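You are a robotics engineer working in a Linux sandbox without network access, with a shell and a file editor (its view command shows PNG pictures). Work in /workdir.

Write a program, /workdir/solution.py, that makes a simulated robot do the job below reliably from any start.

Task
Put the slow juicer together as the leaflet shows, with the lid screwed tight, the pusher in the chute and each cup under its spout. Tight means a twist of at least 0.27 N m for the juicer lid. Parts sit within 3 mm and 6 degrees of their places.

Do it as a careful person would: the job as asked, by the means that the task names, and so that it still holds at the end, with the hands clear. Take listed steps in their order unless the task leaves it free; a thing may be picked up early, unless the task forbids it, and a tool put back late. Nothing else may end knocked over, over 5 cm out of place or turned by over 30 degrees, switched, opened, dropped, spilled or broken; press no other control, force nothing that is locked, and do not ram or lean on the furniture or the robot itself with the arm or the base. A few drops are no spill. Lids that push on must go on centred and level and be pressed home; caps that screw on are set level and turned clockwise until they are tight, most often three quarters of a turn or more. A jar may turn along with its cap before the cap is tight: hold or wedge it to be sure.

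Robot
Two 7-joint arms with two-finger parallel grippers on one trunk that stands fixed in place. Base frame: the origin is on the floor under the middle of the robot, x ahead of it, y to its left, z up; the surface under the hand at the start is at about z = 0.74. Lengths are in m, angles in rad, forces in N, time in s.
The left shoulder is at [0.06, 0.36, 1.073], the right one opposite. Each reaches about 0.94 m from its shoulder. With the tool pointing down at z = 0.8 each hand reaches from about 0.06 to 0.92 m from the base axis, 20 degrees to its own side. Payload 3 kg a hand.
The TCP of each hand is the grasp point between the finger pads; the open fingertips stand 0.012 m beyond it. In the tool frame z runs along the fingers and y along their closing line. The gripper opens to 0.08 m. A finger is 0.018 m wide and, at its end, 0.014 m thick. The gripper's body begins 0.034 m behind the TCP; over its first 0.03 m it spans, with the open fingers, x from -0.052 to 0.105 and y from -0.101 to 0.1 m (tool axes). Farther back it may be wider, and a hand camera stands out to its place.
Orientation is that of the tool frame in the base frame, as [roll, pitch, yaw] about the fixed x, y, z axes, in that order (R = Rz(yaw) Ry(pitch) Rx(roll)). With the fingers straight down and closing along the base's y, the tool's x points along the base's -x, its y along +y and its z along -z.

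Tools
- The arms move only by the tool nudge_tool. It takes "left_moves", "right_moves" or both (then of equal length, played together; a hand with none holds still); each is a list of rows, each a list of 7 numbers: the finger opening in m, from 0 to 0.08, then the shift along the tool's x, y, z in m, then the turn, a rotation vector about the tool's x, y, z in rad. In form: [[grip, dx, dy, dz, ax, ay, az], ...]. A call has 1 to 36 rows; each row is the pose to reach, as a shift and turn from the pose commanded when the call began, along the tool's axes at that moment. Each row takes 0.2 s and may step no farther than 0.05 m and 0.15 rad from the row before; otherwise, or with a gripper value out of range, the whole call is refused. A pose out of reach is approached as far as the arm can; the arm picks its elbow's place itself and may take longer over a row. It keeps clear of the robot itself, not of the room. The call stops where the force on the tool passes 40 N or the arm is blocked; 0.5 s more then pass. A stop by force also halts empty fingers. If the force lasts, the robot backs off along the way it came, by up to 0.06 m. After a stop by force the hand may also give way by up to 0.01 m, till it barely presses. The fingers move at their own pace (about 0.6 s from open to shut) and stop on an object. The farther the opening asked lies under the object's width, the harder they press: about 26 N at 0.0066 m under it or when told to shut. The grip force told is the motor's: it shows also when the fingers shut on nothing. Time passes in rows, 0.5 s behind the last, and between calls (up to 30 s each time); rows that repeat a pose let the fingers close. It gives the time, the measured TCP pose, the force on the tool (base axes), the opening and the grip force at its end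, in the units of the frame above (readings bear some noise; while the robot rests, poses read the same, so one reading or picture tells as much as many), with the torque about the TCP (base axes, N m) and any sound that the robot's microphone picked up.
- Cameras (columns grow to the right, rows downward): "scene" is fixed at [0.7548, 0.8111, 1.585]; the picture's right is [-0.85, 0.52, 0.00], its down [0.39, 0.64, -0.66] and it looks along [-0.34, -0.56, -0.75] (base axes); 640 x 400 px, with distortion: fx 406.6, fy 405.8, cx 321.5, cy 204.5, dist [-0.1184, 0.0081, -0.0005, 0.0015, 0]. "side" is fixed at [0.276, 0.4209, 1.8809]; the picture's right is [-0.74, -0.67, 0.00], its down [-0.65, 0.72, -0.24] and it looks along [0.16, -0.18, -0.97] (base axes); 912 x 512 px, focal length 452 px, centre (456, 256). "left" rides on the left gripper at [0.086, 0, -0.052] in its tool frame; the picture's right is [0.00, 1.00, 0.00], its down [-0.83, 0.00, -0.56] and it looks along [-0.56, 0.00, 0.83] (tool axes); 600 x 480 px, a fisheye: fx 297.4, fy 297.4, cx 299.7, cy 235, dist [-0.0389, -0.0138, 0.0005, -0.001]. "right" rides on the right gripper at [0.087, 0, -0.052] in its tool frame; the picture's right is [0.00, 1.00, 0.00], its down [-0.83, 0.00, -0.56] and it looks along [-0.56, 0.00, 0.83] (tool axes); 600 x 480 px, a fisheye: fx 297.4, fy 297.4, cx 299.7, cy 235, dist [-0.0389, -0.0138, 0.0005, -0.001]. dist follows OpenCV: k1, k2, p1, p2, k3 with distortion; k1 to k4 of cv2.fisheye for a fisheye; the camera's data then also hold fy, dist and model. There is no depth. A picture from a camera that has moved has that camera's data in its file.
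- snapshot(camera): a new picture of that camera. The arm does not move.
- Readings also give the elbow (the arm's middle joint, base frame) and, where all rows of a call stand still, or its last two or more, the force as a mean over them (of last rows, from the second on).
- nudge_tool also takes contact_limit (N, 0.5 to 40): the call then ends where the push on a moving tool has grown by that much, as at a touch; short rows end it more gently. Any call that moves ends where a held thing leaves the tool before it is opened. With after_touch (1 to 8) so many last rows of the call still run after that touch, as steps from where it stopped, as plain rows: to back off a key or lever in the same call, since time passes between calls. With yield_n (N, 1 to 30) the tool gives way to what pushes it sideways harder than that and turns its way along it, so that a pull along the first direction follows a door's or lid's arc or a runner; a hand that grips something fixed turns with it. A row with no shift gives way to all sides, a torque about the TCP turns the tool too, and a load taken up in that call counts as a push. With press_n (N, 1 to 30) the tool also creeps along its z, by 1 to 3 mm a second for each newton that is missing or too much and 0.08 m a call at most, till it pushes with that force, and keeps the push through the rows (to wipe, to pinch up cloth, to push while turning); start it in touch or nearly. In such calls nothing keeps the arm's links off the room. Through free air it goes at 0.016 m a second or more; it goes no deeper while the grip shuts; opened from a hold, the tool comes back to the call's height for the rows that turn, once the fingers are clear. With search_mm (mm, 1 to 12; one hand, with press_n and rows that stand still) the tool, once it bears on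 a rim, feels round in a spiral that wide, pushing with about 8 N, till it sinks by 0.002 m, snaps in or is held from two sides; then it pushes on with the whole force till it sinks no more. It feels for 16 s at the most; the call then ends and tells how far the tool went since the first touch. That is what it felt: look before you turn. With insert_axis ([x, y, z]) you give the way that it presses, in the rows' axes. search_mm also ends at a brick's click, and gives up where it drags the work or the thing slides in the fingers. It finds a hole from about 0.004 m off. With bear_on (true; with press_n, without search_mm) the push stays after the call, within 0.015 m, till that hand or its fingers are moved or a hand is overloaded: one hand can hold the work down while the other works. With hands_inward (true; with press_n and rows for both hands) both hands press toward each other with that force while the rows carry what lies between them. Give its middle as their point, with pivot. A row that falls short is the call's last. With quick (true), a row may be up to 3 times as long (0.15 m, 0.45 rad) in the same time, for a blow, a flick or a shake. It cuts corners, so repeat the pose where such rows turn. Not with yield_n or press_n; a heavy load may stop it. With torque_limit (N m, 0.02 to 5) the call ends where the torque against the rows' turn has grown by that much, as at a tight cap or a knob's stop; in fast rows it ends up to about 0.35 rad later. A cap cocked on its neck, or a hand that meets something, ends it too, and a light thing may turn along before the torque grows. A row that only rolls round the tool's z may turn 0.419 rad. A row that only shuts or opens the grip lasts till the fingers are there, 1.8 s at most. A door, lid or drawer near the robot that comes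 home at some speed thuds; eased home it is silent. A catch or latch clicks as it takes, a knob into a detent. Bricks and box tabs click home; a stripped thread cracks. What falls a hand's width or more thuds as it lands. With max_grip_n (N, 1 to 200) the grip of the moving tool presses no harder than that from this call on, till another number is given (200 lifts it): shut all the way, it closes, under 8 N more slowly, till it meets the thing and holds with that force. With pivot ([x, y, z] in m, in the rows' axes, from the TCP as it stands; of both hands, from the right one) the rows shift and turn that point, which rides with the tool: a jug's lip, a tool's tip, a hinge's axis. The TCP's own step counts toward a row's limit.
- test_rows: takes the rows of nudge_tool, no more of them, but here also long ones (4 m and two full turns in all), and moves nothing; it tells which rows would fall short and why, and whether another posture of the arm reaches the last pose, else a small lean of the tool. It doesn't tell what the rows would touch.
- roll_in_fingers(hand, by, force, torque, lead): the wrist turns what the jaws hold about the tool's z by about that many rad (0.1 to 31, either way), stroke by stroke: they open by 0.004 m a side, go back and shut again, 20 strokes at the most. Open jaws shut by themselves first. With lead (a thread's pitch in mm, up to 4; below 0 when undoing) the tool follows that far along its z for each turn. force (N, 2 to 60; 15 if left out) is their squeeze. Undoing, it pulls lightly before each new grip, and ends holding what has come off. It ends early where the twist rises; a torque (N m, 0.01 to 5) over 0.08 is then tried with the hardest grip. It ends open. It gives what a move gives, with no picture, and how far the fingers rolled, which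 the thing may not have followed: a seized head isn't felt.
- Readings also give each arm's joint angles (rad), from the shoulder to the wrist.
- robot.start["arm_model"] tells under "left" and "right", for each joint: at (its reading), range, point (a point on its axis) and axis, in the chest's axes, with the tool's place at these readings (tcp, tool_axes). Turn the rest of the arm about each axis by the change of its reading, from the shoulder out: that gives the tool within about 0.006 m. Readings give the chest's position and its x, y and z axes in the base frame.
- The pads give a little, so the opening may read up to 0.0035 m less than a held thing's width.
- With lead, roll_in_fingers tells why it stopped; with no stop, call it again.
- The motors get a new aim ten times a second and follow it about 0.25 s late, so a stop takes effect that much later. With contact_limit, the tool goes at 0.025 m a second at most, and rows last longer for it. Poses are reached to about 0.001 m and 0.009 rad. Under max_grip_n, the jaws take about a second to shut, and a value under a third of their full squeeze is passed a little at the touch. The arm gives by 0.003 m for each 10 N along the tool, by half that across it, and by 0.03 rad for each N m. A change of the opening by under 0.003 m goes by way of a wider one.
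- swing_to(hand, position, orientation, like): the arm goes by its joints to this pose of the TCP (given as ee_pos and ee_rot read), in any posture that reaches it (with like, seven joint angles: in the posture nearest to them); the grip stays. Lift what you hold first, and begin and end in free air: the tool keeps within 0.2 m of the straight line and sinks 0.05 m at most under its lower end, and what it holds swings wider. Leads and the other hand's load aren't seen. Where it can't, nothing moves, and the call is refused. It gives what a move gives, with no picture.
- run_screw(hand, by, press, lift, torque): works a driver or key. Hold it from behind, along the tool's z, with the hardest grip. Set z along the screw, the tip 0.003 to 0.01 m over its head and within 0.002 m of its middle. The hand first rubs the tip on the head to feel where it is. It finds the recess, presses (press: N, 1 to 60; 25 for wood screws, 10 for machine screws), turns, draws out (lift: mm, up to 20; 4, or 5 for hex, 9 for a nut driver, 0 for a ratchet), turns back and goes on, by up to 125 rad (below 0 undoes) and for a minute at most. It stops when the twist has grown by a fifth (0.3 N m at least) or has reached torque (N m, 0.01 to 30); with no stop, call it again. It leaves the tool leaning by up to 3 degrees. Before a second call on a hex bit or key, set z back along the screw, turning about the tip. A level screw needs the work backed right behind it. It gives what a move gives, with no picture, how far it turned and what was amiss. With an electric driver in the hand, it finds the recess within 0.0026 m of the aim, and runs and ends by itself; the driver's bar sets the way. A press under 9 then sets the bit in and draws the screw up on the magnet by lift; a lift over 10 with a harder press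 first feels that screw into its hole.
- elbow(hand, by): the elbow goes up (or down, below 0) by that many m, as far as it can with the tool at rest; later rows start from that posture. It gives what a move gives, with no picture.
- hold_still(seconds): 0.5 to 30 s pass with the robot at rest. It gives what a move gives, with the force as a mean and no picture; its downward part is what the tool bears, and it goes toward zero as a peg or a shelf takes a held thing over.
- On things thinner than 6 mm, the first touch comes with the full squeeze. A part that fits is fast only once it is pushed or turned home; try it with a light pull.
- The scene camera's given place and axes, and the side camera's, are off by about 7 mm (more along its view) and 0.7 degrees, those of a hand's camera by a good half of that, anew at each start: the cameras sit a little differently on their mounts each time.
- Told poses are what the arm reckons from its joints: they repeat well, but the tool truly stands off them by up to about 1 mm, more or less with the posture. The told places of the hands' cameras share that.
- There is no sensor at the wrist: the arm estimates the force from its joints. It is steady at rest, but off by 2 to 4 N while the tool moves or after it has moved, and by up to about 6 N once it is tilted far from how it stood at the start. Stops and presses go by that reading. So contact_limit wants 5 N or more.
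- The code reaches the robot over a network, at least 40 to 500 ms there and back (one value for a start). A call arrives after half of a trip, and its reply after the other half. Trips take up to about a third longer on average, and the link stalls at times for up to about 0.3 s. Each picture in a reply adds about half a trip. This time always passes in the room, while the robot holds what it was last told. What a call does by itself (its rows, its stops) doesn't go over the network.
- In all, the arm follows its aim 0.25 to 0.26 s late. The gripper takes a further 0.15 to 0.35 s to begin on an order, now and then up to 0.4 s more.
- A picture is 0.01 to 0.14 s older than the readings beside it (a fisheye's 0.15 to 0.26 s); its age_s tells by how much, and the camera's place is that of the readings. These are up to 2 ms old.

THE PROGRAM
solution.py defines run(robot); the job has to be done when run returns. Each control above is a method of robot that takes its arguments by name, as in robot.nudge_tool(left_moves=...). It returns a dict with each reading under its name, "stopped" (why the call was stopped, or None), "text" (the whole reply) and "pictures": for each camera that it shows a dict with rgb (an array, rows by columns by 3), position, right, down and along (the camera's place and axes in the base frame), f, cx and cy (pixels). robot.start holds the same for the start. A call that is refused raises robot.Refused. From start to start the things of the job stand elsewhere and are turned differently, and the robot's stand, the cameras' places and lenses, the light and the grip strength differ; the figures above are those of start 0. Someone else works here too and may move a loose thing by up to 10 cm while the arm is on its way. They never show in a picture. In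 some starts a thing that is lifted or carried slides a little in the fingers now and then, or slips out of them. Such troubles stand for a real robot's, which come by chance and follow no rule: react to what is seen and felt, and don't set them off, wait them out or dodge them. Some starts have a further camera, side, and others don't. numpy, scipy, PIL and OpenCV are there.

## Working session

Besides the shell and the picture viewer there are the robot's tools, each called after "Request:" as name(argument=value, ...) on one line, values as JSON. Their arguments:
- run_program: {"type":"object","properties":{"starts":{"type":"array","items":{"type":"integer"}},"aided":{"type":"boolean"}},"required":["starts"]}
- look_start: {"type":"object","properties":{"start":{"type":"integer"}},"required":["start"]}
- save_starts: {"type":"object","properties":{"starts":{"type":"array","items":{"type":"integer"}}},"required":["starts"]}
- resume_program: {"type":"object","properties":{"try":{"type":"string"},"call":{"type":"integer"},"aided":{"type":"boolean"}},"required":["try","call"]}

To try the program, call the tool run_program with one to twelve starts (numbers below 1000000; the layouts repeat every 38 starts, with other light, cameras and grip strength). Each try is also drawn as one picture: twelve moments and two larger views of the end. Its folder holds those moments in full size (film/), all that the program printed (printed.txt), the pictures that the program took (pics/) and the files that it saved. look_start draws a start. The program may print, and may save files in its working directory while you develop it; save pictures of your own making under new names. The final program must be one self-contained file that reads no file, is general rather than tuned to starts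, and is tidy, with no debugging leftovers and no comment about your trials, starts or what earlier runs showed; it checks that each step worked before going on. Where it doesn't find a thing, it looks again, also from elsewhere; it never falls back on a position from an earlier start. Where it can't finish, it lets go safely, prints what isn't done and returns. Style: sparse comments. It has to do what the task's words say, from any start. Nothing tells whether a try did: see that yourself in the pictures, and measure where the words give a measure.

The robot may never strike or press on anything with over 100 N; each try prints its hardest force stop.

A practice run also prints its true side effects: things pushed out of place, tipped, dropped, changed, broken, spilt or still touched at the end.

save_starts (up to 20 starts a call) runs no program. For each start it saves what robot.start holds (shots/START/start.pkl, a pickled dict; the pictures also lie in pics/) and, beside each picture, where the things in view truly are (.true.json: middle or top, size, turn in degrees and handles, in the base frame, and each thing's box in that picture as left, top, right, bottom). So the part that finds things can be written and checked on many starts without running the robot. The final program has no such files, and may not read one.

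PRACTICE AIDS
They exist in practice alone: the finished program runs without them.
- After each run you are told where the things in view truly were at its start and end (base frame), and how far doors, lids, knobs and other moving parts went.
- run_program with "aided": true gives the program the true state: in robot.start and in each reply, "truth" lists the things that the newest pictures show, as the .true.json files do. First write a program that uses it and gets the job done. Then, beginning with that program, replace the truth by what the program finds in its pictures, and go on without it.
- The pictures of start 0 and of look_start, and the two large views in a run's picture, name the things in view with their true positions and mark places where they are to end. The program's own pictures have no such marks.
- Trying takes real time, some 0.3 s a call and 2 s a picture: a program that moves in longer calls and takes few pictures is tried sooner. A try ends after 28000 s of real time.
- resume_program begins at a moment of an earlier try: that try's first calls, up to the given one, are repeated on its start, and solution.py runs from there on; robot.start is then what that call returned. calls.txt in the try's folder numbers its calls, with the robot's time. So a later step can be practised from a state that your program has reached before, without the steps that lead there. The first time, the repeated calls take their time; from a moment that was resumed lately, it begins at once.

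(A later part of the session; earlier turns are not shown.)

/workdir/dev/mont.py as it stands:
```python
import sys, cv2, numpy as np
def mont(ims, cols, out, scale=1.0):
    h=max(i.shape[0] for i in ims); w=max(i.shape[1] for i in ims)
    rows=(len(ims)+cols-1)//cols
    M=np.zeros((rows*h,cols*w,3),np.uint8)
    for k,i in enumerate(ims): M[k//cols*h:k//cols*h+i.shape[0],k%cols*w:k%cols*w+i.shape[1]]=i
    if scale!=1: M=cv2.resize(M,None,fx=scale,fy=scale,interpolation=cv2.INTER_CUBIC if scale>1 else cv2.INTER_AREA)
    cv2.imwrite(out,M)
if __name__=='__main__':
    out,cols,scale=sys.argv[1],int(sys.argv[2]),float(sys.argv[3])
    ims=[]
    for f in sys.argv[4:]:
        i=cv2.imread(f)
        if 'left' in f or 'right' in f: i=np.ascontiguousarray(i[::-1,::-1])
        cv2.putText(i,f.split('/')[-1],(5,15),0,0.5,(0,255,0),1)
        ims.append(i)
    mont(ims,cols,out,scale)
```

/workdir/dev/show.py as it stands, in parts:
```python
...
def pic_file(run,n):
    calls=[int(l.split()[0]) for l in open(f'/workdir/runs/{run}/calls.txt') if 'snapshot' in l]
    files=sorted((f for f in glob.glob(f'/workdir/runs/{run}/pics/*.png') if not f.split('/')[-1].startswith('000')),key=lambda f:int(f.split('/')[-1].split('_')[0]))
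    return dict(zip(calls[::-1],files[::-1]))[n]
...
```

```bash
cd /workdir && for r in runs/01[12]_start*; do echo $r; grep -h "gauge p" $r/log.txt | sed 's/.*slid/slid/' | awk '{print}' | python3 -c "
import sys,re
import numpy as np
L=[l for l in sys.stdin]
for l in L:
    v=[float(x) for x in re.findall(r'-?\d+\.?\d*',l)]
    if max(abs(np.array(v[:3])))>2.5 or max(abs(np.array(v[3:5])))>45: print('   ',l.strip())
print(len(L))
"; grep -h "left the tool\|slipped\|heard" $r/log.txt | cut -c1-200; done
```

```text
runs/011_start12
    slid [-3.6 -0.7  3. ] [ -5. -57.  -5.] sup 0.59 w 30.0
    slid [-4.3 -0.7  3.6] [ -3. -61.  -3.] sup 0.63 w 30.0
    slid [-4.4 -0.7  3.7] [ -3. -65.  -3.] sup 0.65 w 30.0
    slid [-4.2 -0.7  3.7] [  0. -86.   1.] sup 0.63 w 30.0
    slid [-4.5 -0.7  3.9] [  0. -90.   1.] sup 0.67 w 30.0
    slid [-4.5 -0.7  3.9] [ -0. -90.   2.] sup 0.68 w 30.0
    slid [-2.8 -0.7  3.2] [   4. -159.   11.] sup 0.60 w 30.0
    slid [-3.  -0.7  3.3] [   8. -165.   21.] sup 0.63 w 30.0
    slid [-2.8 -0.7  3.2] [   9. -161.   24.] sup 0.63 w 30.0
    slid [-2.9 -0.7  3.3] [  12. -165.   30.] sup 0.64 w 30.0
    slid [-2.7 -0.6  3.3] [  14. -189.   36.] sup 0.63 w 29.8
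    slid [-2.7 -0.6  3.3] [  16. -188.   40.] sup 0.65 w 29.8
    slid [ 0.7 -0.5  2.4] [  21. -368.   74.] sup 0.66 w 29.4
    slid [ 0.9 -0.4  2.3] [  28. -381.   91.] sup 0.67 w 29.4
    slid [ 1.  -0.3  2.3] [  30. -383.   95.] sup 0.68 w 29.4
    slid [ 1.  -0.3  2.3] [  31. -383.   97.] sup 0.69 w 29.4
    slid [ 1.  -0.3  2.3] [  32. -383.   98.] sup 0.68 w 29.4
44
runs/012_start1
    slid [-3.  -1.5 -0.8] [-19. 538.  32.] sup 0.58 w 31.0
    slid [-3.1 -1.5  1.6] [-10. 553.  80.] sup 0.51 w 31.0
    slid [ 5.4 -1.8  0.2] [   4. -531.   -2.] sup 0.32 w 17.3
    slid [ 7.  -1.7 -0.7] [   0. -522.   10.] sup 0.33 w 17.3
    slid [ 6.6 -1.4 -0.6] [   2. -514.   46.] sup 0.31 w 17.6
70
473   706    . heard: thud
473   706    TROUBLE in recover the auger slipped out of the fingers
495   737    .  {} z254.0 F [-0.7, 1.0, 1.2] T [-0.16, 0.01, 0.0] w 0.0 stopped in row 7 (right hand): the held thing left the tool
495   737    TROUBLE in carry the auger slipped out of the fingers
runs/012_start10
13
168   308    .  {} z210.0 F [1.0, -0.7, 0.7] T [0.06, -0.14, 0.04] w 0.0 stopped in row 14 (left hand): the held thing left the tool heard: thud
168   308    TROUBLE in recover the pulp cup slipped out of the fingers
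runs/012_start13
    slid [-2.7  0.8 -1. ] [-4. 25.  6.] sup 0.52 w 55.4
10
runs/012_start16
    slid [ 3.4  0.4 -1.1] [ 7. 12. -6.] sup 0.70 w 54.3
    slid [0.6 0.  1.4] [ -2. -58. -13.] sup 0.59 w 17.5
    slid [1.4 0.3 0.3] [ -7. -62.  -2.] sup 0.31 w 17.3
    slid [-0.3  0.1 -0.4] [13. 93.  9.] sup 0.61 w 23.6
42
runs/012_start19
    slid [ 2.8 -0.7 -1.4] [ 4.  7. 40.] sup 0.58 w 55.1
    slid [ 6.2  1.6 -0.7] [  7. -37. -19.] sup 0.44 w 3.4
    slid [ 0.8 -1.2  0.5] [ -3. -68.  -3.] sup 0.34 w 17.3
37
runs/012_start3
    slid [3.  1.8 1.8] [  0.   5. -68.] sup 0.60 w 4.1
    slid [3.  1.8 1.8] [  0.   4. -68.] sup 0.59 w 4.1
    slid [3.  1.8 1.8] [  0.   5. -67.] sup 0.58 w 4.1
    slid [3.  1.8 1.7] [ -0.   5. -67.] sup 0.57 w 4.1
    slid [2.5 2.6 1.2] [  2.   6. -50.] sup 0.41 w 4.1
    slid [ 7.5  0.8 -0.4] [  21. -507.   61.] sup 0.33 w 17.5
    slid [ 1.3  1.5 -0.4] [  6. -57.  35.] sup 0.37 w 17.5
    slid [-4.2  0.8  1. ] [-5. 84.  4.] sup 0.47 w 23.1
    slid [-4.   0.9  0.8] [-4. 82. 14.] sup 0.47 w 23.1
    slid [-4.3  0.9  1. ] [-6. 85. 16.] sup 0.47 w 23.1
    slid [-4.4  0.9  1.2] [-5. 85. 18.] sup 0.47 w 23.1
47
runs/012_start6
    slid [ 0.7 -0.3 -3.1] [-4.  8. 34.] sup 0.56 w 54.1
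35
runs/012_start8
23
```

```bash
cd /workdir && cat dev/show.py dev/util.py; ls runs/012_start1/pics | head -20; cut -c1-230 runs/012_start1/log.txt | grep -v "target" | sed -n '/^444 /,$p' | head -60
```

```text
"""show.py RUN kind name|pic... -> v/a.png"""
from util import *
exec(src('d'))
PARTS={p.name:p for p in make_parts()+[make_base()]}
def events(run): return pickle.load(open(f'/workdir/runs/{run}/events.pkl','rb'))
def pic_file(run,n):
    calls=[int(l.split()[0]) for l in open(f'/workdir/runs/{run}/calls.txt') if 'snapshot' in l]
    files=sorted((f for f in glob.glob(f'/workdir/runs/{run}/pics/*.png') if not f.split('/')[-1].startswith('000')),key=lambda f:int(f.split('/')[-1].split('_')[0]))
    return dict(zip(calls[::-1],files[::-1]))[n]
def view_of(run,e):
    pic=load(pic_file(run,e['pic'])); v=View(pic,e['tool'],e['opening'],e['mount']); v.pic=pic; return v
if __name__=='__main__':
    run=sys.argv[1]; ims=[]; seen=set()
    for e in events(run):
        if (str(e['pic']) in sys.argv[2:] or (e['kind'] in sys.argv[2:] and (e['name'] in sys.argv[2:] or len(sys.argv)==3))) and e['pic'] not in seen:
            seen.add(e['pic']); v=view_of(run,e); im=overlay(v,[(PARTS[e['name']].shape,e['pose'])],size=400,pad=25)
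            cv2.putText(im,f"{e['pic']} {e['kind']}",(3,12),0,0.45,(255,255,0),1); ims.append(im)
    mont(ims[:12],min(len(ims),3 if len(ims)<10 else 4),'/workdir/v/a.png')
import sys, glob, pickle, json, time
sys.path.insert(0,'/workdir/dev')
from geo import load, runpics
from mont import mont
def src(*names):
    return '\n'.join(open(f).read() for n in names for f in sorted(glob.glob(f'/workdir/src/{n}*.py')))
exec(src('a','b','c'))
# camera in the tool frame, from the start readings
def cam_in_tool(side,start):
    s=pickle.load(open(f'/workdir/shots/{start}/start.pkl','rb')); p=s['pictures'][side]
    T=frame(s[side+'_ee_pos'],Rotation.from_euler('xyz',s[side+'_ee_rot']).as_matrix())
    return inverse(T)@frame(p['position'],np.array([p[k] for k in ('right','down','along')]).T)
def mkview(pic,start,opening=0.08,mount=np.eye(4)):
    side='left' if 'left' in pic['file'] else 'right'
    told=frame(pic['position'],np.array([pic[k] for k in ('right','down','along')]).T)
    v=View(pic,told@inverse(cam_in_tool(side,start)),opening,mount); v.pic=pic; v.side=side
    return v
def overlay(v,items,size=470,pad=10,whole=False):
    es=[(v.project(apply(T,e[0])),e[2]) for S,T in items for e in [v.edges(S,T)]]
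    uv=np.vstack([e[0] for e in es]); w=np.concatenate([e[1] for e in es])
    if whole or len(uv)==0: lo=np.zeros(2); k=size/600; sz=(size,int(size*0.8))
    else: lo=uv.min(0)-pad; k=size/(uv.max(0)+pad-lo).max(); sz=(size,size)
    rgb=np.float32(v.pic['rgb'])*(0.6+0.4*v.free[...,None])
    im=cv2.warpAffine(rgb,np.array([[k,0,-k*lo[0]],[0,k,-k*lo[1]]]),sz,flags=cv2.INTER_CUBIC); im=(255*(np.clip(im,0,255)/255.)**0.75).astype(np.uint8)[:,:,::-1].copy()
    for u,ww in zip((uv-lo)*k,w): cv2.circle(im,(int(round(u[0]*8)),int(round(u[1]*8))),6,(0,255,0) if ww>0.5 else (255,120,0),-1,cv2.LINE_AA,3)
    return np.ascontiguousarray(im[::-1,::-1])
def vec(T): return np.round(np.r_[T[:3,3],turn_of(T[:3,:3])]*1000,1)
np.set_printoptions(suppress=True,linewidth=200,precision=3)
000_left.json
000_left.png
000_right.json
000_right.png
000_scene.json
000_scene.png
000_side.json
000_side.png
006_left.json
006_left.png
010_left.json
010_left.png
013_left.json
013_left.png
017_left.json
017_left.png
020_left.json
020_left.png
024_left.json
024_left.png
444   661    refresh auger True p[445.1 -52.4  -0.6] t0.0 y7 | err[ 1. -1. -1.] true t0 y-104.0
444   661    seen auger p[445.1 -52.4  -0.6] t0.0 y7 | err[ 1. -1. -1.] true t0 y-104.0 merit [0.5, 0.5]
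444   661    plan ('0.2', 'right', 'p[445. -52.  78.] lean0 y25', 'seat', 'p[616. -51. 199.] lean0 y72')
452   673    took auger p[444.9 -52.1  -0.8] t0.0 y5 w 17.3 q [ 0.66  0.24  0.01  2.42 -0.    0.48  0.26]
455   678    gauge p[617.1 -52.9 215.5] t0.7 y54 | err[ 2. -2. -2.] true t1 y-55.0 slid [-0.6 -1.4  0.5] [-9.  2.  0.] sup 0.52 w 17.3
457   679    gauge p[616.3 -51.1 190.9] t0.0 y54 | err[ 1. -2. -1.] true t0 y-55.0 slid [-0.6 -1.5  0.6] [-9.  2.  0.] sup 0.52 w 17.3
459   680    gauge p[616.3 -51.  190.8] t0.0 y54 | err[ 1. -2. -1.] true t0 y-55.0 slid [-0.7 -1.5  0.6] [-8.  3.  0.] sup 0.53 w 17.3
460   685    .  {'contact_limit': 8} z212.4 F [-0.1, 1.4, -1.6] T [-0.21, 0.03, -0.06] w 0.0173 stopped in row 19 (right hand): CONTACT
461   686    .  {'press_n': 6} z212.3 F [-1.3, 0.1, 5.5] T [-0.31, 0.19, -0.01] w 0.0173 
462   687    .  {'press_n': 6} z212.2 F [-1.4, -1.0, 6.7] T [-0.36, -0.15, -0.05] w 0.0173 
463   688    .  {'press_n': 6} z211.9 F [-1.0, -1.5, 2.7] T [-0.38, -0.05, -0.12] w 0.0173 
464   690    .  {'press_n': 6} z209.0 F [1.3, -2.3, -1.1] T [-0.23, 0.0, -0.17] w 0.0173 
465   692    .  {'contact_limit': 8} z202.0 F [-1.0, -0.2, -1.4] T [-0.12, -0.12, -0.15] w 0.0173 stopped in row 5 (right hand): CONTACT
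465   692    pressed False proud 2.8
467   694    gauge p[615.3 -52.8 195.7] t2.1 y27 | err[ 1. -2. -1.] true t2 y-84.0 slid [-0.8 -1.5  0.6] [-4. 45. -4.] sup 0.50 w 17.3
469   695    gauge p[616.6 -50.6 191.7] t0.0 y27 | err[ 1. -2. -1.] true t1 y-84.0 slid [-0.7 -1.5  0.5] [-4. 45. -4.] sup 0.51 w 17.3
470   700    .  {'contact_limit': 8} z197.2 F [-0.4, -1.8, 2.0] T [-0.38, 0.07, -0.09] w 0.0173 
471   700    TROUBLE in gauge the auger does not show in the fingers
471   700    TROUBLE in press_home the auger does not show in the fingers
471   700    TROUBLE in insert the auger does not show in the fingers
471   700    TROUBLE in carry the auger does not show in the fingers
472   701    plan ('0.1', 'right', 'p[444. -51.  79.] lean2 y23', 'RELAY p[446.5 -50.8   0. ] t0.0 y15', 'p[445. -50.  80.] lean2 y32')
473   706    . heard: thud
473   706    TROUBLE in recover the auger slipped out of the fingers
481   716    refresh auger True p[440.2 -56.4  -0.1] t0.0 y3 | err[ 2. -1. -0.] true t0 y-103.0
487   725    refresh auger True p[438.8 -56.9  -0.7] t0.0 y4 | err[ 1. -2. -1.] true t0 y-103.0
487   725    seen auger p[438.8 -56.9  -0.7] t0.0 y4 | err[ 1. -2. -1.] true t0 y-103.0 merit [0.49, 0.49]
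487   725    plan ('0.2', 'right', 'p[439. -57.  78.] lean0 y40', 'seat', 'p[616. -51. 199.] lean0 y72')
494   735    took auger p[438.8 -56.9  -0.7] t0.0 y6 w 17.3 q [ 0.68  0.23 -0.01  2.45  0.01  0.46 -0.06]
495   737    .  {} z254.0 F [-0.7, 1.0, 1.2] T [-0.16, 0.01, 0.0] w 0.0 stopped in row 7 (right hand): the held thing left the tool
495   737    TROUBLE in carry the auger slipped out of the fingers
495   737    TROUBLE in assemble the auger could not be put in its place
502   749  END real 1111 cpu 63
```

```bash
cd /workdir && cat > dev/pics.py <<'E'
"""pics.py RUN call call ... -> v/a.png"""
from show import *
ims=[]
for a in sys.argv[1:]:
    if 'start' in a: run=a; continue
    im=cv2.imread(pic_file(run,int(a)))[::-1,::-1].copy(); cv2.putText(im,f'{run} {a}',(3,14),0,0.5,(255,255,0),1); ims.append(im)
mont(ims,min(len(ims),3 if len(ims)>4 else 2),'/workdir/v/a.png')
E
cd dev && python3 pics.py 012_start1 310 312 012_start10 98 100 164 166; tail -30 ../runs/012_start1/calls.txt | cut -c1-200 | head -5; sed -n 470,476p ../runs/012_start1/calls.txt | cut -c1-300
```

```text
473 705.5 s nudge_tool
474 706.9 s nudge_tool
475 708.3 s nudge_tool
476 710.6 s nudge_tool
477 711.5 s nudge_tool
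470 699.7 s nudge_tool
471 699.8 s snapshot
472 701.2 s nudge_tool
473 705.5 s nudge_tool
474 706.9 s nudge_tool
475 708.3 s nudge_tool
476 710.6 s nudge_tool
```

View /workdir/v/a.png

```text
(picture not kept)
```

```bash
cd /workdir; for r in 012_start1 012_start3 012_start16 012_start19; do echo "## $r"; cut -c1-200 runs/$r/log.txt | grep -v "refresh" | sed -n '/===== seal/,/===== cage/p' | sed 's/true t/T/; s/stopped in row//' ; done
```

```text
## 012_start1
133   207  ===== seal
144   227    seen seal p[ 491.3 -150.3   -0.1] t0.0 y-1 | err[ 1. -1. -0.] T0 y120.0 merit [0.76, 0.73]
144   227    plan ('2.8', 'right', 'p[ 491. -150.   14.] lean0 y35', 'seat', 'p[616. -50. 123.] lean0 y72')
152   240    took seal p[ 491.3 -150.4   -0.1] t0.0 y-1 w 31.0 q [ 0.43  0.39  0.02  2.44 -0.02  0.31 -0.14]
155   244    gauge p[616.8 -51.6 166.9] t0.0 y36 | err[ 1. -1. -1.] T0 y157.0 slid [-1.1 -1.3  0.1] [ -5. -22.  -2.] sup 0.77 w 31.0
155   244    target [0. 0. 0.] base [616.4 -51.2]
157   245    gauge p[616.3 -50.5 142.1] t0.0 y36 | err[ 1. -0. -1.] T0 y157.0 slid [-1.2 -1.3  0.1] [ -5. -22.  -2.] sup 0.72 w 31.0
157   245    target [0. 0. 0.] base [616.  -51.5]
159   247    gauge p[616.8 -51.2 142. ] t0.0 y36 | err[ 2. -1. -1.] T1 y157.0 slid [-1.3 -1.4  0.2] [ -4. -24.  -2.] sup 0.72 w 31.0
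159   247    target [0. 0. 0.] base [616.  -51.5]
161   248    gauge p[615.8 -51.8 142.3] t0.0 y36 | err[ 2. -1. -1.] T1 y157.0 slid [-1.3 -1.4  0.2] [ -5. -24.  -2.] sup 0.72 w 31.0
161   248    target [0. 0. 0.] base [616.  -51.6]
162   250    .  {'contact_limit': 8} z128.7 F [-0.1, 0.7, 0.9] T [-0.12, -0.01, -0.07] w 0.031 
163   250    gauge p[614.  -56.8 117.6] t32.3 y34 | err[ 1. -4.  2.] T1 y157.0 slid [-3.  -1.5 -0.8] [-19. 538.  32.] sup 0.58 w 31.0
163   250    pressed False proud 4.9
165   252    gauge p[615.6 -51.5 146.2] t0.6 y34 | err[ 2. -0. -1.] T1 y157.0 slid [-1.3 -1.4  0.2] [-17. -22.  30.] sup 0.76 w 31.0
165   252    target [0. 0. 0.] base [616.  -51.3]
167   254    gauge p[616.  -51.1 141.6] t0.0 y34 | err[ 1. -1. -1.] T1 y157.0 slid [-1.3 -1.4  0.2] [-11. -25.  32.] sup 0.73 w 31.0
167   254    target [0. 0. 0.] base [615.4 -51.3]
169   255    gauge p[614.9 -51.4 141.9] t0.0 y34 | err[ 1. -0. -1.] T1 y157.0 slid [-1.3 -1.4  0.2] [ -8. -24.  33.] sup 0.73 w 31.0
169   255    target [0. 0. 0.] base [615.8 -51.1]
171   256    gauge p[615.9 -51.4 142.8] t0.0 y34 | err[ 1. -0. -1.] T1 y157.0 slid [-1.4 -1.4  0.3] [ -7. -24.  34.] sup 0.72 w 31.0
171   256    target [0. 0. 0.] base [616.  -51.8]
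173   257    gauge p[615.9 -51.2 141.7] t0.0 y34 | err[ 2. -0. -1.] T1 y157.0 slid [-1.4 -1.4  0.3] [ -6. -26.  35.] sup 0.72 w 31.0
174   260    .  {'contact_limit': 8} z129.6 F [-2.2, 2.6, 1.0] T [-0.17, -0.15, -0.13] w 0.031 
175   260    gauge p[614.6 -56.8 116.1] t32.9 y31 | err[ 0. -4. -1.] T1 y157.0 slid [-3.1 -1.5  1.6] [-10. 553.  80.] sup 0.51 w 31.0
175   260    pressed False proud 5.6
177   261    gauge p[616.7 -51.7 146.2] t0.0 y32 | err[ 2. -1. -1.] T1 y157.0 slid [-1.5 -1.4  0.3] [-20. -24.  78.] sup 0.75 w 31.0
177   261    target [0. 0. 0.] base [615.9 -51.2]
179   263    gauge p[615.3 -51.2 141.5] t0.0 y31 | err[ 1. -1. -2.] T1 y157.0 slid [-1.3 -1.4  0.3] [-14. -25.  81.] sup 0.72 w 31.0
179   263    target [0. 0. 0.] base [616.  -51.8]
181   264    gauge p[616.7 -51.5 142.7] t0.0 y31 | err[ 2. -0. -1.] T1 y157.0 slid [-1.3 -1.4  0.3] [-10. -27.  83.] sup 0.72 w 31.0
181   264    target [0. 0. 0.] base [616.  -51.5]
183   265    gauge p[615.8 -52.3 142.6] t0.0 y31 | err[ 1. -1. -0.] T1 y157.0 slid [-1.2 -1.4  0.1] [ -8. -23.  84.] sup 0.72 w 31.0
183   265    target [0. 0. 0.] base [616.4 -51.4]
185   266    gauge p[616.9 -51.7 141.4] t0.0 y31 | err[ 1. -1. -1.] T1 y157.0 slid [-1.2 -1.4  0.1] [ -7. -23.  85.] sup 0.72 w 31.0
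187   270    .  {'contact_limit': 8} z134.3 F [0.1, 0.9, 1.3] T [-0.04, 0.15, -0.08] w 0.031  9 (right hand): CONTACT
187   270    pressed False proud 10.5
189   271    gauge p[617.4 -51.5 146.6] t0.0 y31 | err[ 1. -0. -1.] T1 y157.0 slid [-1.7 -1.4  0.4] [ -8. -29.  85.] sup 0.76 w 31.0
189   271    target [0. 0. 0.] base [616.1 -51.8]
191   273    gauge p[615.7 -52.6 142. ] t0.0 y31 | err[ 2. -1. -1.] T1 y157.0 slid [-1.4 -1.4  0.3] [ -6. -26.  86.] sup 0.72 w 31.0
191   273    target [0. 0. 0.] base [616.1 -52. ]
193   274    gauge p[615.7 -51.1 142.4] t0.0 y31 | err[ 2. -1. -1.] T1 y157.0 slid [-1.4 -1.4  0.3] [ -6. -26.  86.] sup 0.72 w 31.0
193   274    target [0. 0. 0.] base [616.2 -51.7]
195   275    gauge p[616.  -52.4 142.5] t0.0 y31 | err[ 1. -0. -0.] T1 y157.0 slid [-1.3 -1.3  0.2] [ -6. -25.  87.] sup 0.72 w 31.0
195   275    target [0. 0. 0.] base [616.2 -51.7]
197   276    gauge p[617.  -51.9 142.6] t0.0 y31 | err[ 1. -1. -0.] T1 y157.0 slid [-1.3 -1.4  0.2] [ -5. -23.  87.] sup 0.71 w 31.0
199   279    .  {'contact_limit': 8} z147.9 F [-1.0, 2.0, 1.1] T [-0.21, -0.01, -0.11] w 0.031  6 (right hand): CONTACT
199   279    pressed False proud 24.0
201   280    gauge p[614.  -51.5 145.9] t0.0 y31 | err[ 1. -0. -1.] T1 y157.0 slid [-1.5 -1.4  0.3] [ -6. -26.  88.] sup 0.76 w 31.0
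201   280    target [0. 0. 0.] base [615.9 -51.6]
203   281    gauge p[616.3 -52.  142.4] t0.0 y31 | err[ 1. -1. -1.] T1 y157.0 slid [-1.3 -1.4  0.2] [ -6. -26.  88.] sup 0.71 w 31.0
203   281    target [0. 0. 0.] base [616.1 -51.6]
205   285    .  {'contact_limit': 8} z130.2 F [1.7, 3.8, 4.1] T [-0.22, 0.01, -0.04] w 0.031 
206   285    gauge p[615.2 -51.3 116. ] t0.0 y31 | err[ 1. -1. -1.] T1 y157.0 slid [-1.  -1.4  0.1] [ -4. -19.  86.] sup 0.49 w 31.0
206   285    pressed True proud 6.2
209   289    sits True p[615.6 -51.9 109.1] t0.1 y31 | err[ 2. -2.  0.] T0 y157.0 off seat [-0.5 -0.3 -0.6] sup 0.57
209   289  ===== cage
## 012_start3
190   366  ===== seal
201   388    seen seal p[ 626.1 -297.6   11.1] t0.0 y-7 | err[1. 0. 0.] T0 y166.0 merit [0.78, 0.77]
201   388    plan ('3.9', 'right', 'p[ 626. -298.   25.] lean0 y83', 'seat', 'p[615.  52. 123.] lean0 y90')
208   402    took seal p[ 626.  -297.6   11.1] t0.0 y-6 w 30.8 q [ 0.    0.53  0.1   2.13 -0.11  0.49 -1.27]
211   408    gauge p[615.1  52.8 168.6] t0.0 y0 | err[ 1.  2. -0.] T1 y172.0 slid [-0.3  1.2 -1.1] [-11.  -8.  -2.] sup 0.79 w 30.8
211   408    target [0. 0. 0.] base [616.1  51.3]
213   410    gauge p[616.3  51.5 141.9] t0.0 y0 | err[ 1.  1. -0.] T1 y172.0 slid [-0.3  1.2 -1.1] [-18. -10.  -3.] sup 0.78 w 30.8
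213   410    target [0. 0. 0.] base [616.2  51.2]
214   414    .  {'contact_limit': 8} z127.1 F [-0.7, -1.0, 0.0] T [0.09, -0.1, 0.06] w 0.0308 
215   414    gauge p[615.7  50.5 114.4] t0.0 y0 | err[1. 1. 0.] T1 y172.0 slid [-0.   1.2 -1.1] [-22.  23.  -2.] sup 0.55 w 30.8
215   414    pressed True proud 4.9
218   418    sits True p[615.7  50.8 109.1] t0.1 y0 | err[1. 1. 0.] T0 y172.0 off seat [-0.5 -0.4 -0.3] sup 0.59
218   418  ===== cage
## 012_start16
174   262  ===== seal
184   277    seen seal p[ 425.2 -423.6    7. ] t35.7 y-13 | err[-1.  0. -2.] T35 y-133.0 merit [0.76, 0.78]
184   277    plan ('6.9', 'right', 'p[ 425. -433.   20.] lean16 y78', 'RELAY p[ 294.5 -100.6    0. ] t0.0 y27', 'p[ 294. -101.   16.] lean21 y117')
191   294    took seal p[ 424.9 -423.3    9.1] t36.5 y-11 w 29.3 q [-0.22  0.22  0.01  2.69  0.72  0.41 -2.28]
195   302    gauge p[ 294.2 -101.    29. ] t0.0 y28 | err[-1.  0. -1.] T2 y-88.0 slid [1.1 0.2 1.2] [ -4.  14. -19.] sup 0.78 w 29.3
195   302    put_down
197   306      .  {'contact_limit': 6} z16.5 F [-0.3, 1.0, -0.8] T [-0.18, 0.02, 0.18] w 0.0293  10 (right hand): CONTACT
207   321    seen seal p[ 293.8 -100.    -0.1] t0.0 y26 | err[-0.  0. -0.] T0 y-88.0 merit [0.8, 0.81]
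207   321    plan ('2.7', 'right', 'p[ 294. -100.   14.] lean0 y80', 'seat', 'p[464.  -1. 123.] lean0 y90')
214   332    took seal p[ 293.5 -100.1   -0.3] t0.0 y27 w 30.7 q [ 0.8   0.2   0.03  2.85 -0.02  0.08 -0.58]
217   336    gauge p[463.3   0.4 167.4] t0.0 y36 | err[-1.  1. -1.] T1 y-79.0 slid [0.6 0.2 0.5] [ 4. -5.  0.] sup 0.81 w 30.7
217   336    target [0. 0. 0.] base [464.2   0.7]
219   338    gauge p[464.1   0.2 141.7] t0.0 y36 | err[-1.  1. -1.] T0 y-79.0 slid [0.7 0.2 0.4] [ 7. -8.  0.] sup 0.80 w 30.7
219   338    target [0. 0. 0.] base [464.3   0.7]
220   340    .  {'contact_limit': 8} z128.9 F [-1.3, 1.3, -1.0] T [-0.07, -0.17, 0.18] w 0.0307 
221   340    gauge p[464.2   0.2 114.9] t0.0 y36 | err[-1.  0. -0.] T1 y-79.0 slid [0.9 0.2 0.3] [ 8. -9.  1.] sup 0.57 w 30.7
221   340    pressed True proud 5.3
224   343    sits True p[464.2  -0.8 108.6] t0.1 y36 | err[-1.  0. -0.] T0 y-78.0 off seat [-0.2 -1.5 -0.8] sup 0.60
224   343  ===== cage
## 012_start19
143   227  ===== seal
152   244    seen seal p[ 344.3 -582.    -0. ] t0.0 y-10 | err[-1. -1. -0.] T0 y94.0 merit [0.81, 0.78]
152   244    plan ('3.6', 'right', 'p[ 344. -582.   14.] lean0 y62', 'seat', 'p[ 465. -101.  123.] lean0 y72')
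159   256    took seal p[ 344.2 -582.1   -0.2] t0.0 y-12 w 30.6 q [-0.53  0.22 -0.09  2.81  0.17  0.1  -1.83]
163   264    gauge p[464.2 -99.8 166.9] t0.0 y-0 | err[-1. -1. -0.] T0 y106.0 slid [-0.7 -0.7 -0.5] [-3. -8. -0.] sup 0.80 w 30.6
163   264    target [0. 0. 0.] base [ 464.4 -100.6]
165   266    gauge p[ 464.9 -100.3  142.1] t0.4 y0 | err[-1. -0. -1.] T0 y106.0 slid [-0.7 -0.8 -0.5] [-3. -7. -1.] sup 0.79 w 30.6
165   266    target [0. 0. 0.] base [ 464.2 -100.6]
167   268    gauge p[ 464.1 -100.9  142.2] t0.0 y0 | err[-1. -1. -1.] T1 y106.0 slid [-0.7 -0.8 -0.5] [-4. -6. -1.] sup 0.79 w 30.6
167   268    target [0. 0. 0.] base [ 464.2 -100.7]
168   270    .  {'contact_limit': 8} z127.4 F [1.6, -0.4, 0.3] T [0.08, 0.12, 0.21] w 0.0306 
169   270    gauge p[ 463.8 -101.4  114.2] t0.5 y0 | err[-1. -1. -1.] T0 y106.0 slid [-0.2 -0.8 -0.7] [-3.  9. -1.] sup 0.52 w 30.6
169   270    pressed True proud 4.5
172   274    sits True p[ 464.  -101.2  109. ] t0.1 y0 | err[-1. -1. -0.] T0 y106.0 off seat [-0.2 -0.5 -0.5] sup 0.59
172   274  ===== cage
```

```bash
cd /workdir && for r in 011_start12 012_start3 012_start16; do echo "## $r"; cut -c1-230 runs/$r/log.txt | grep -v "refresh\|target" | sed -n '/===== lid/,/===== pusher/p' | sed 's/true t/T/; s/stopped in row//' ; done
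```

```text
## 011_start12
290   414  ===== lid
297   424    seen lid p[ 567.8 -203.2   10.9] t0.0 y-1 | err[-1. -0. -0.] T0 y150.0 merit [0.6, 0.58]
297   424    plan ('0.1', 'right', 'p[ 568. -203.  105.] lean0 y71', 'seat', 'p[563.  50. 245.] lean0 y-126')
302   432    .  {'contact_limit': 10} z104.6 F [1.0, 2.1, 1.3] T [0.03, 0.17, -0.01] w 0.0798 
304   435    took lid p[ 567.7 -203.1   10.9] t0.0 y0 w 43.9 q [ 0.52  0.27 -0.21  2.29  0.1   0.58 -1.02]
307   443    gauge p[561.6  47.7 202.3] t0.0 y162 | err[-2. -1. -1.] T0 y-49.0 slid [-0.1 -0.9  0.1] [ -4. -10.  -2.] sup 0.51 w 43.9
309   445    gauge p[562.8  49.4 177.2] t1.0 y162 | err[-2. -0. -1.] T0 y-49.0 slid [-0.3 -1.   0.1] [-5. -8. -4.] sup 0.52 w 43.9
310   447    .  {'contact_limit': 8} z245.3 F [0.2, 2.4, 2.3] T [-0.33, 0.07, -0.09] w 0.0439 
311   455    .  {'press_n': 5, 'torque_limit': 0.45} z243.4 F [4.4, -1.5, 3.0] T [0.26, -0.07, 0.02] w 0.0439 
312   462    .  {'press_n': 5, 'torque_limit': 0.45} z241.5 F [0.7, -4.9, 5.8] T [0.17, 0.2, -0.05] w 0.0439 
313   466    .  {'press_n': 5, 'torque_limit': 0.45} z241.0 F [1.8, 0.1, 0.7] T [-0.09, 0.0, -0.02] w 0.0439  12 (right hand): the torque grew by the amount asked; the commanded pose is now the measured on
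314   467    .  {'press_n': 5} z240.8 F [0.5, 0.6, 4.8] T [-0.28, -0.02, 0.51] w 0.0437 
315   468    .  {'press_n': 5} z240.8 F [0.1, 1.2, 3.9] T [-0.22, -0.08, 0.8] w 0.0439 
315   468    pressed True proud -4.6
318   472    sits True p[564.3  50.7 147.3] t0.0 y-109 | err[-1. -0.  0.] T0 y40.0 off seat [ 0.9  0.9 -4.1] sup 0.53
318   472  ===== pusher
## 012_start3
347   665  ===== lid
354   678    seen lid p[ 642.3 -205.6   11. ] t0.0 y5 | err[ 1.  1. -0.] T0 y-87.0 merit [0.58, 0.58]
354   678    plan ('0.1', 'right', 'p[ 642. -206.  105.] lean0 y59', 'seat', 'p[616.  52. 246.] lean0 y-144')
361   691    took lid p[ 642.4 -205.5   11. ] t0.0 y4 w 44.9 q [ 0.37  0.44 -0.11  2.02  0.07  0.7  -0.8 ]
364   700    gauge p[616.1  52.5 202.2] t0.0 y162 | err[1. 1. 0.] T0 y71.0 slid [ 0.6  1.4 -0.2] [  3. -10.   6.] sup 0.58 w 44.9
366   702    gauge p[616.3  50.  177.3] t0.0 y161 | err[1. 0. 0.] T1 y71.0 slid [ 0.5  1.4 -0.2] [  4. -10.  18.] sup 0.57 w 44.9
368   704    gauge p[615.   51.1 176.7] t0.0 y161 | err[0. 0. 1.] T0 y71.0 slid [ 0.5  1.4 -0.1] [  4. -10.  22.] sup 0.57 w 44.9
369   707    .  {'contact_limit': 8} z245.4 F [-0.6, -0.8, 5.0] T [-0.25, 0.14, 0.11] w 0.0449 
370   707    gauge p[614.8  51.1 151.6] t0.0 y161 | err[1. 1. 1.] T0 y71.0 slid [ 0.4  1.4 -0.1] [  2. -11.  18.] sup 0.58 w 44.9
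371   715    .  {'press_n': 5, 'torque_limit': 0.45} z244.1 F [0.3, 1.5, 4.0] T [-0.1, 0.14, 0.15] w 0.0449 
372   723    .  {'press_n': 5, 'torque_limit': 0.45} z242.0 F [2.6, 1.3, 2.8] T [0.11, 0.11, 0.11] w 0.0449 
373   729    .  {'press_n': 5, 'torque_limit': 0.45} z241.1 F [-0.1, 1.3, -0.1] T [-0.06, -0.02, 0.1] w 0.0439  18 (right hand): the torque grew by the amount asked
374   730    .  {'press_n': 5} z241.1 F [0.4, -1.8, 3.6] T [-0.08, 0.0, 1.13] w 0.044 
374   730    pressed True proud -4.3
377   734    sits True p[615.9  50.  147.5] t0.1 y-125 | err[1. 1. 0.] T0 y159.0 off seat [-0.2 -1.6 -4. ] sup 0.64
377   734  ===== pusher
## 012_start16
383   589  ===== lid
391   599    seen lid p[ 527.  -221.7   10.7] t0.0 y-2 | err[-1.  0. -0.] T0 y-176.0 merit [0.6, 0.59]
391   599    plan ('0.1', 'right', 'p[ 527. -222.  105.] lean0 y70', 'seat', 'p[465.  -0. 246.] lean0 y-126')
398   610    took lid p[ 527.  -221.7   10.6] t0.0 y2 w 44.4 q [ 0.59  0.17 -0.29  2.44  0.09  0.53 -1.06]
401   618    gauge p[464.8  -0.2 201.7] t0.0 y162 | err[-1. -0. -0.] T0 y-16.0 slid [ 1.6  0.2 -0.1] [ 0. -6.  0.] sup 0.55 w 44.4
403   620    gauge p[464.5  -0.4 177.5] t0.0 y162 | err[-0. -0. -0.] T0 y-16.0 slid [ 1.5  0.2 -0. ] [-0. -7. -0.] sup 0.57 w 44.4
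404   622    .  {'contact_limit': 8} z245.1 F [-2.0, 0.2, 4.1] T [-0.14, -0.09, 0.36] w 0.0444 
405   622    gauge p[464.2  -0.4 151. ] t0.0 y162 | err[-1. -0. -0.] T0 y-16.0 slid [ 1.4  0.1 -0. ] [-0. -7.  1.] sup 0.58 w 44.4
406   630    .  {'press_n': 5, 'torque_limit': 0.45} z243.2 F [-1.8, -1.9, 4.1] T [-0.14, -0.18, 0.02] w 0.0444 
407   642    .  {'press_n': 5, 'torque_limit': 0.45} z241.1 F [-3.4, 2.0, 4.0] T [-0.17, 0.15, 0.12] w 0.0444 
408   646    .  {'press_n': 5, 'torque_limit': 0.45} z240.6 F [-1.6, 1.1, -0.3] T [-0.03, -0.04, 0.26] w 0.0444  10 (right hand): the torque grew by the amount asked
409   647    .  {'press_n': 5} z240.6 F [-2.9, 0.2, 3.8] T [-0.16, -0.08, 0.62] w 0.0444 
410   648    .  {'press_n': 5} z240.6 F [-2.5, 0.3, 4.2] T [-0.24, -0.13, 0.62] w 0.0444 
411   649    .  {'press_n': 5} z240.5 F [-3.3, 0.4, 4.3] T [-0.1, -0.02, 0.78] w 0.0444 
411   649    pressed True proud -5.0
414   653    sits True p[463.9   1.2 146.7] t0.2 y-109 | err[-1.  0. -0.] T0 y73.0 off seat [-0.9  1.2 -4.8] sup 0.53
414   653  ===== pusher
```

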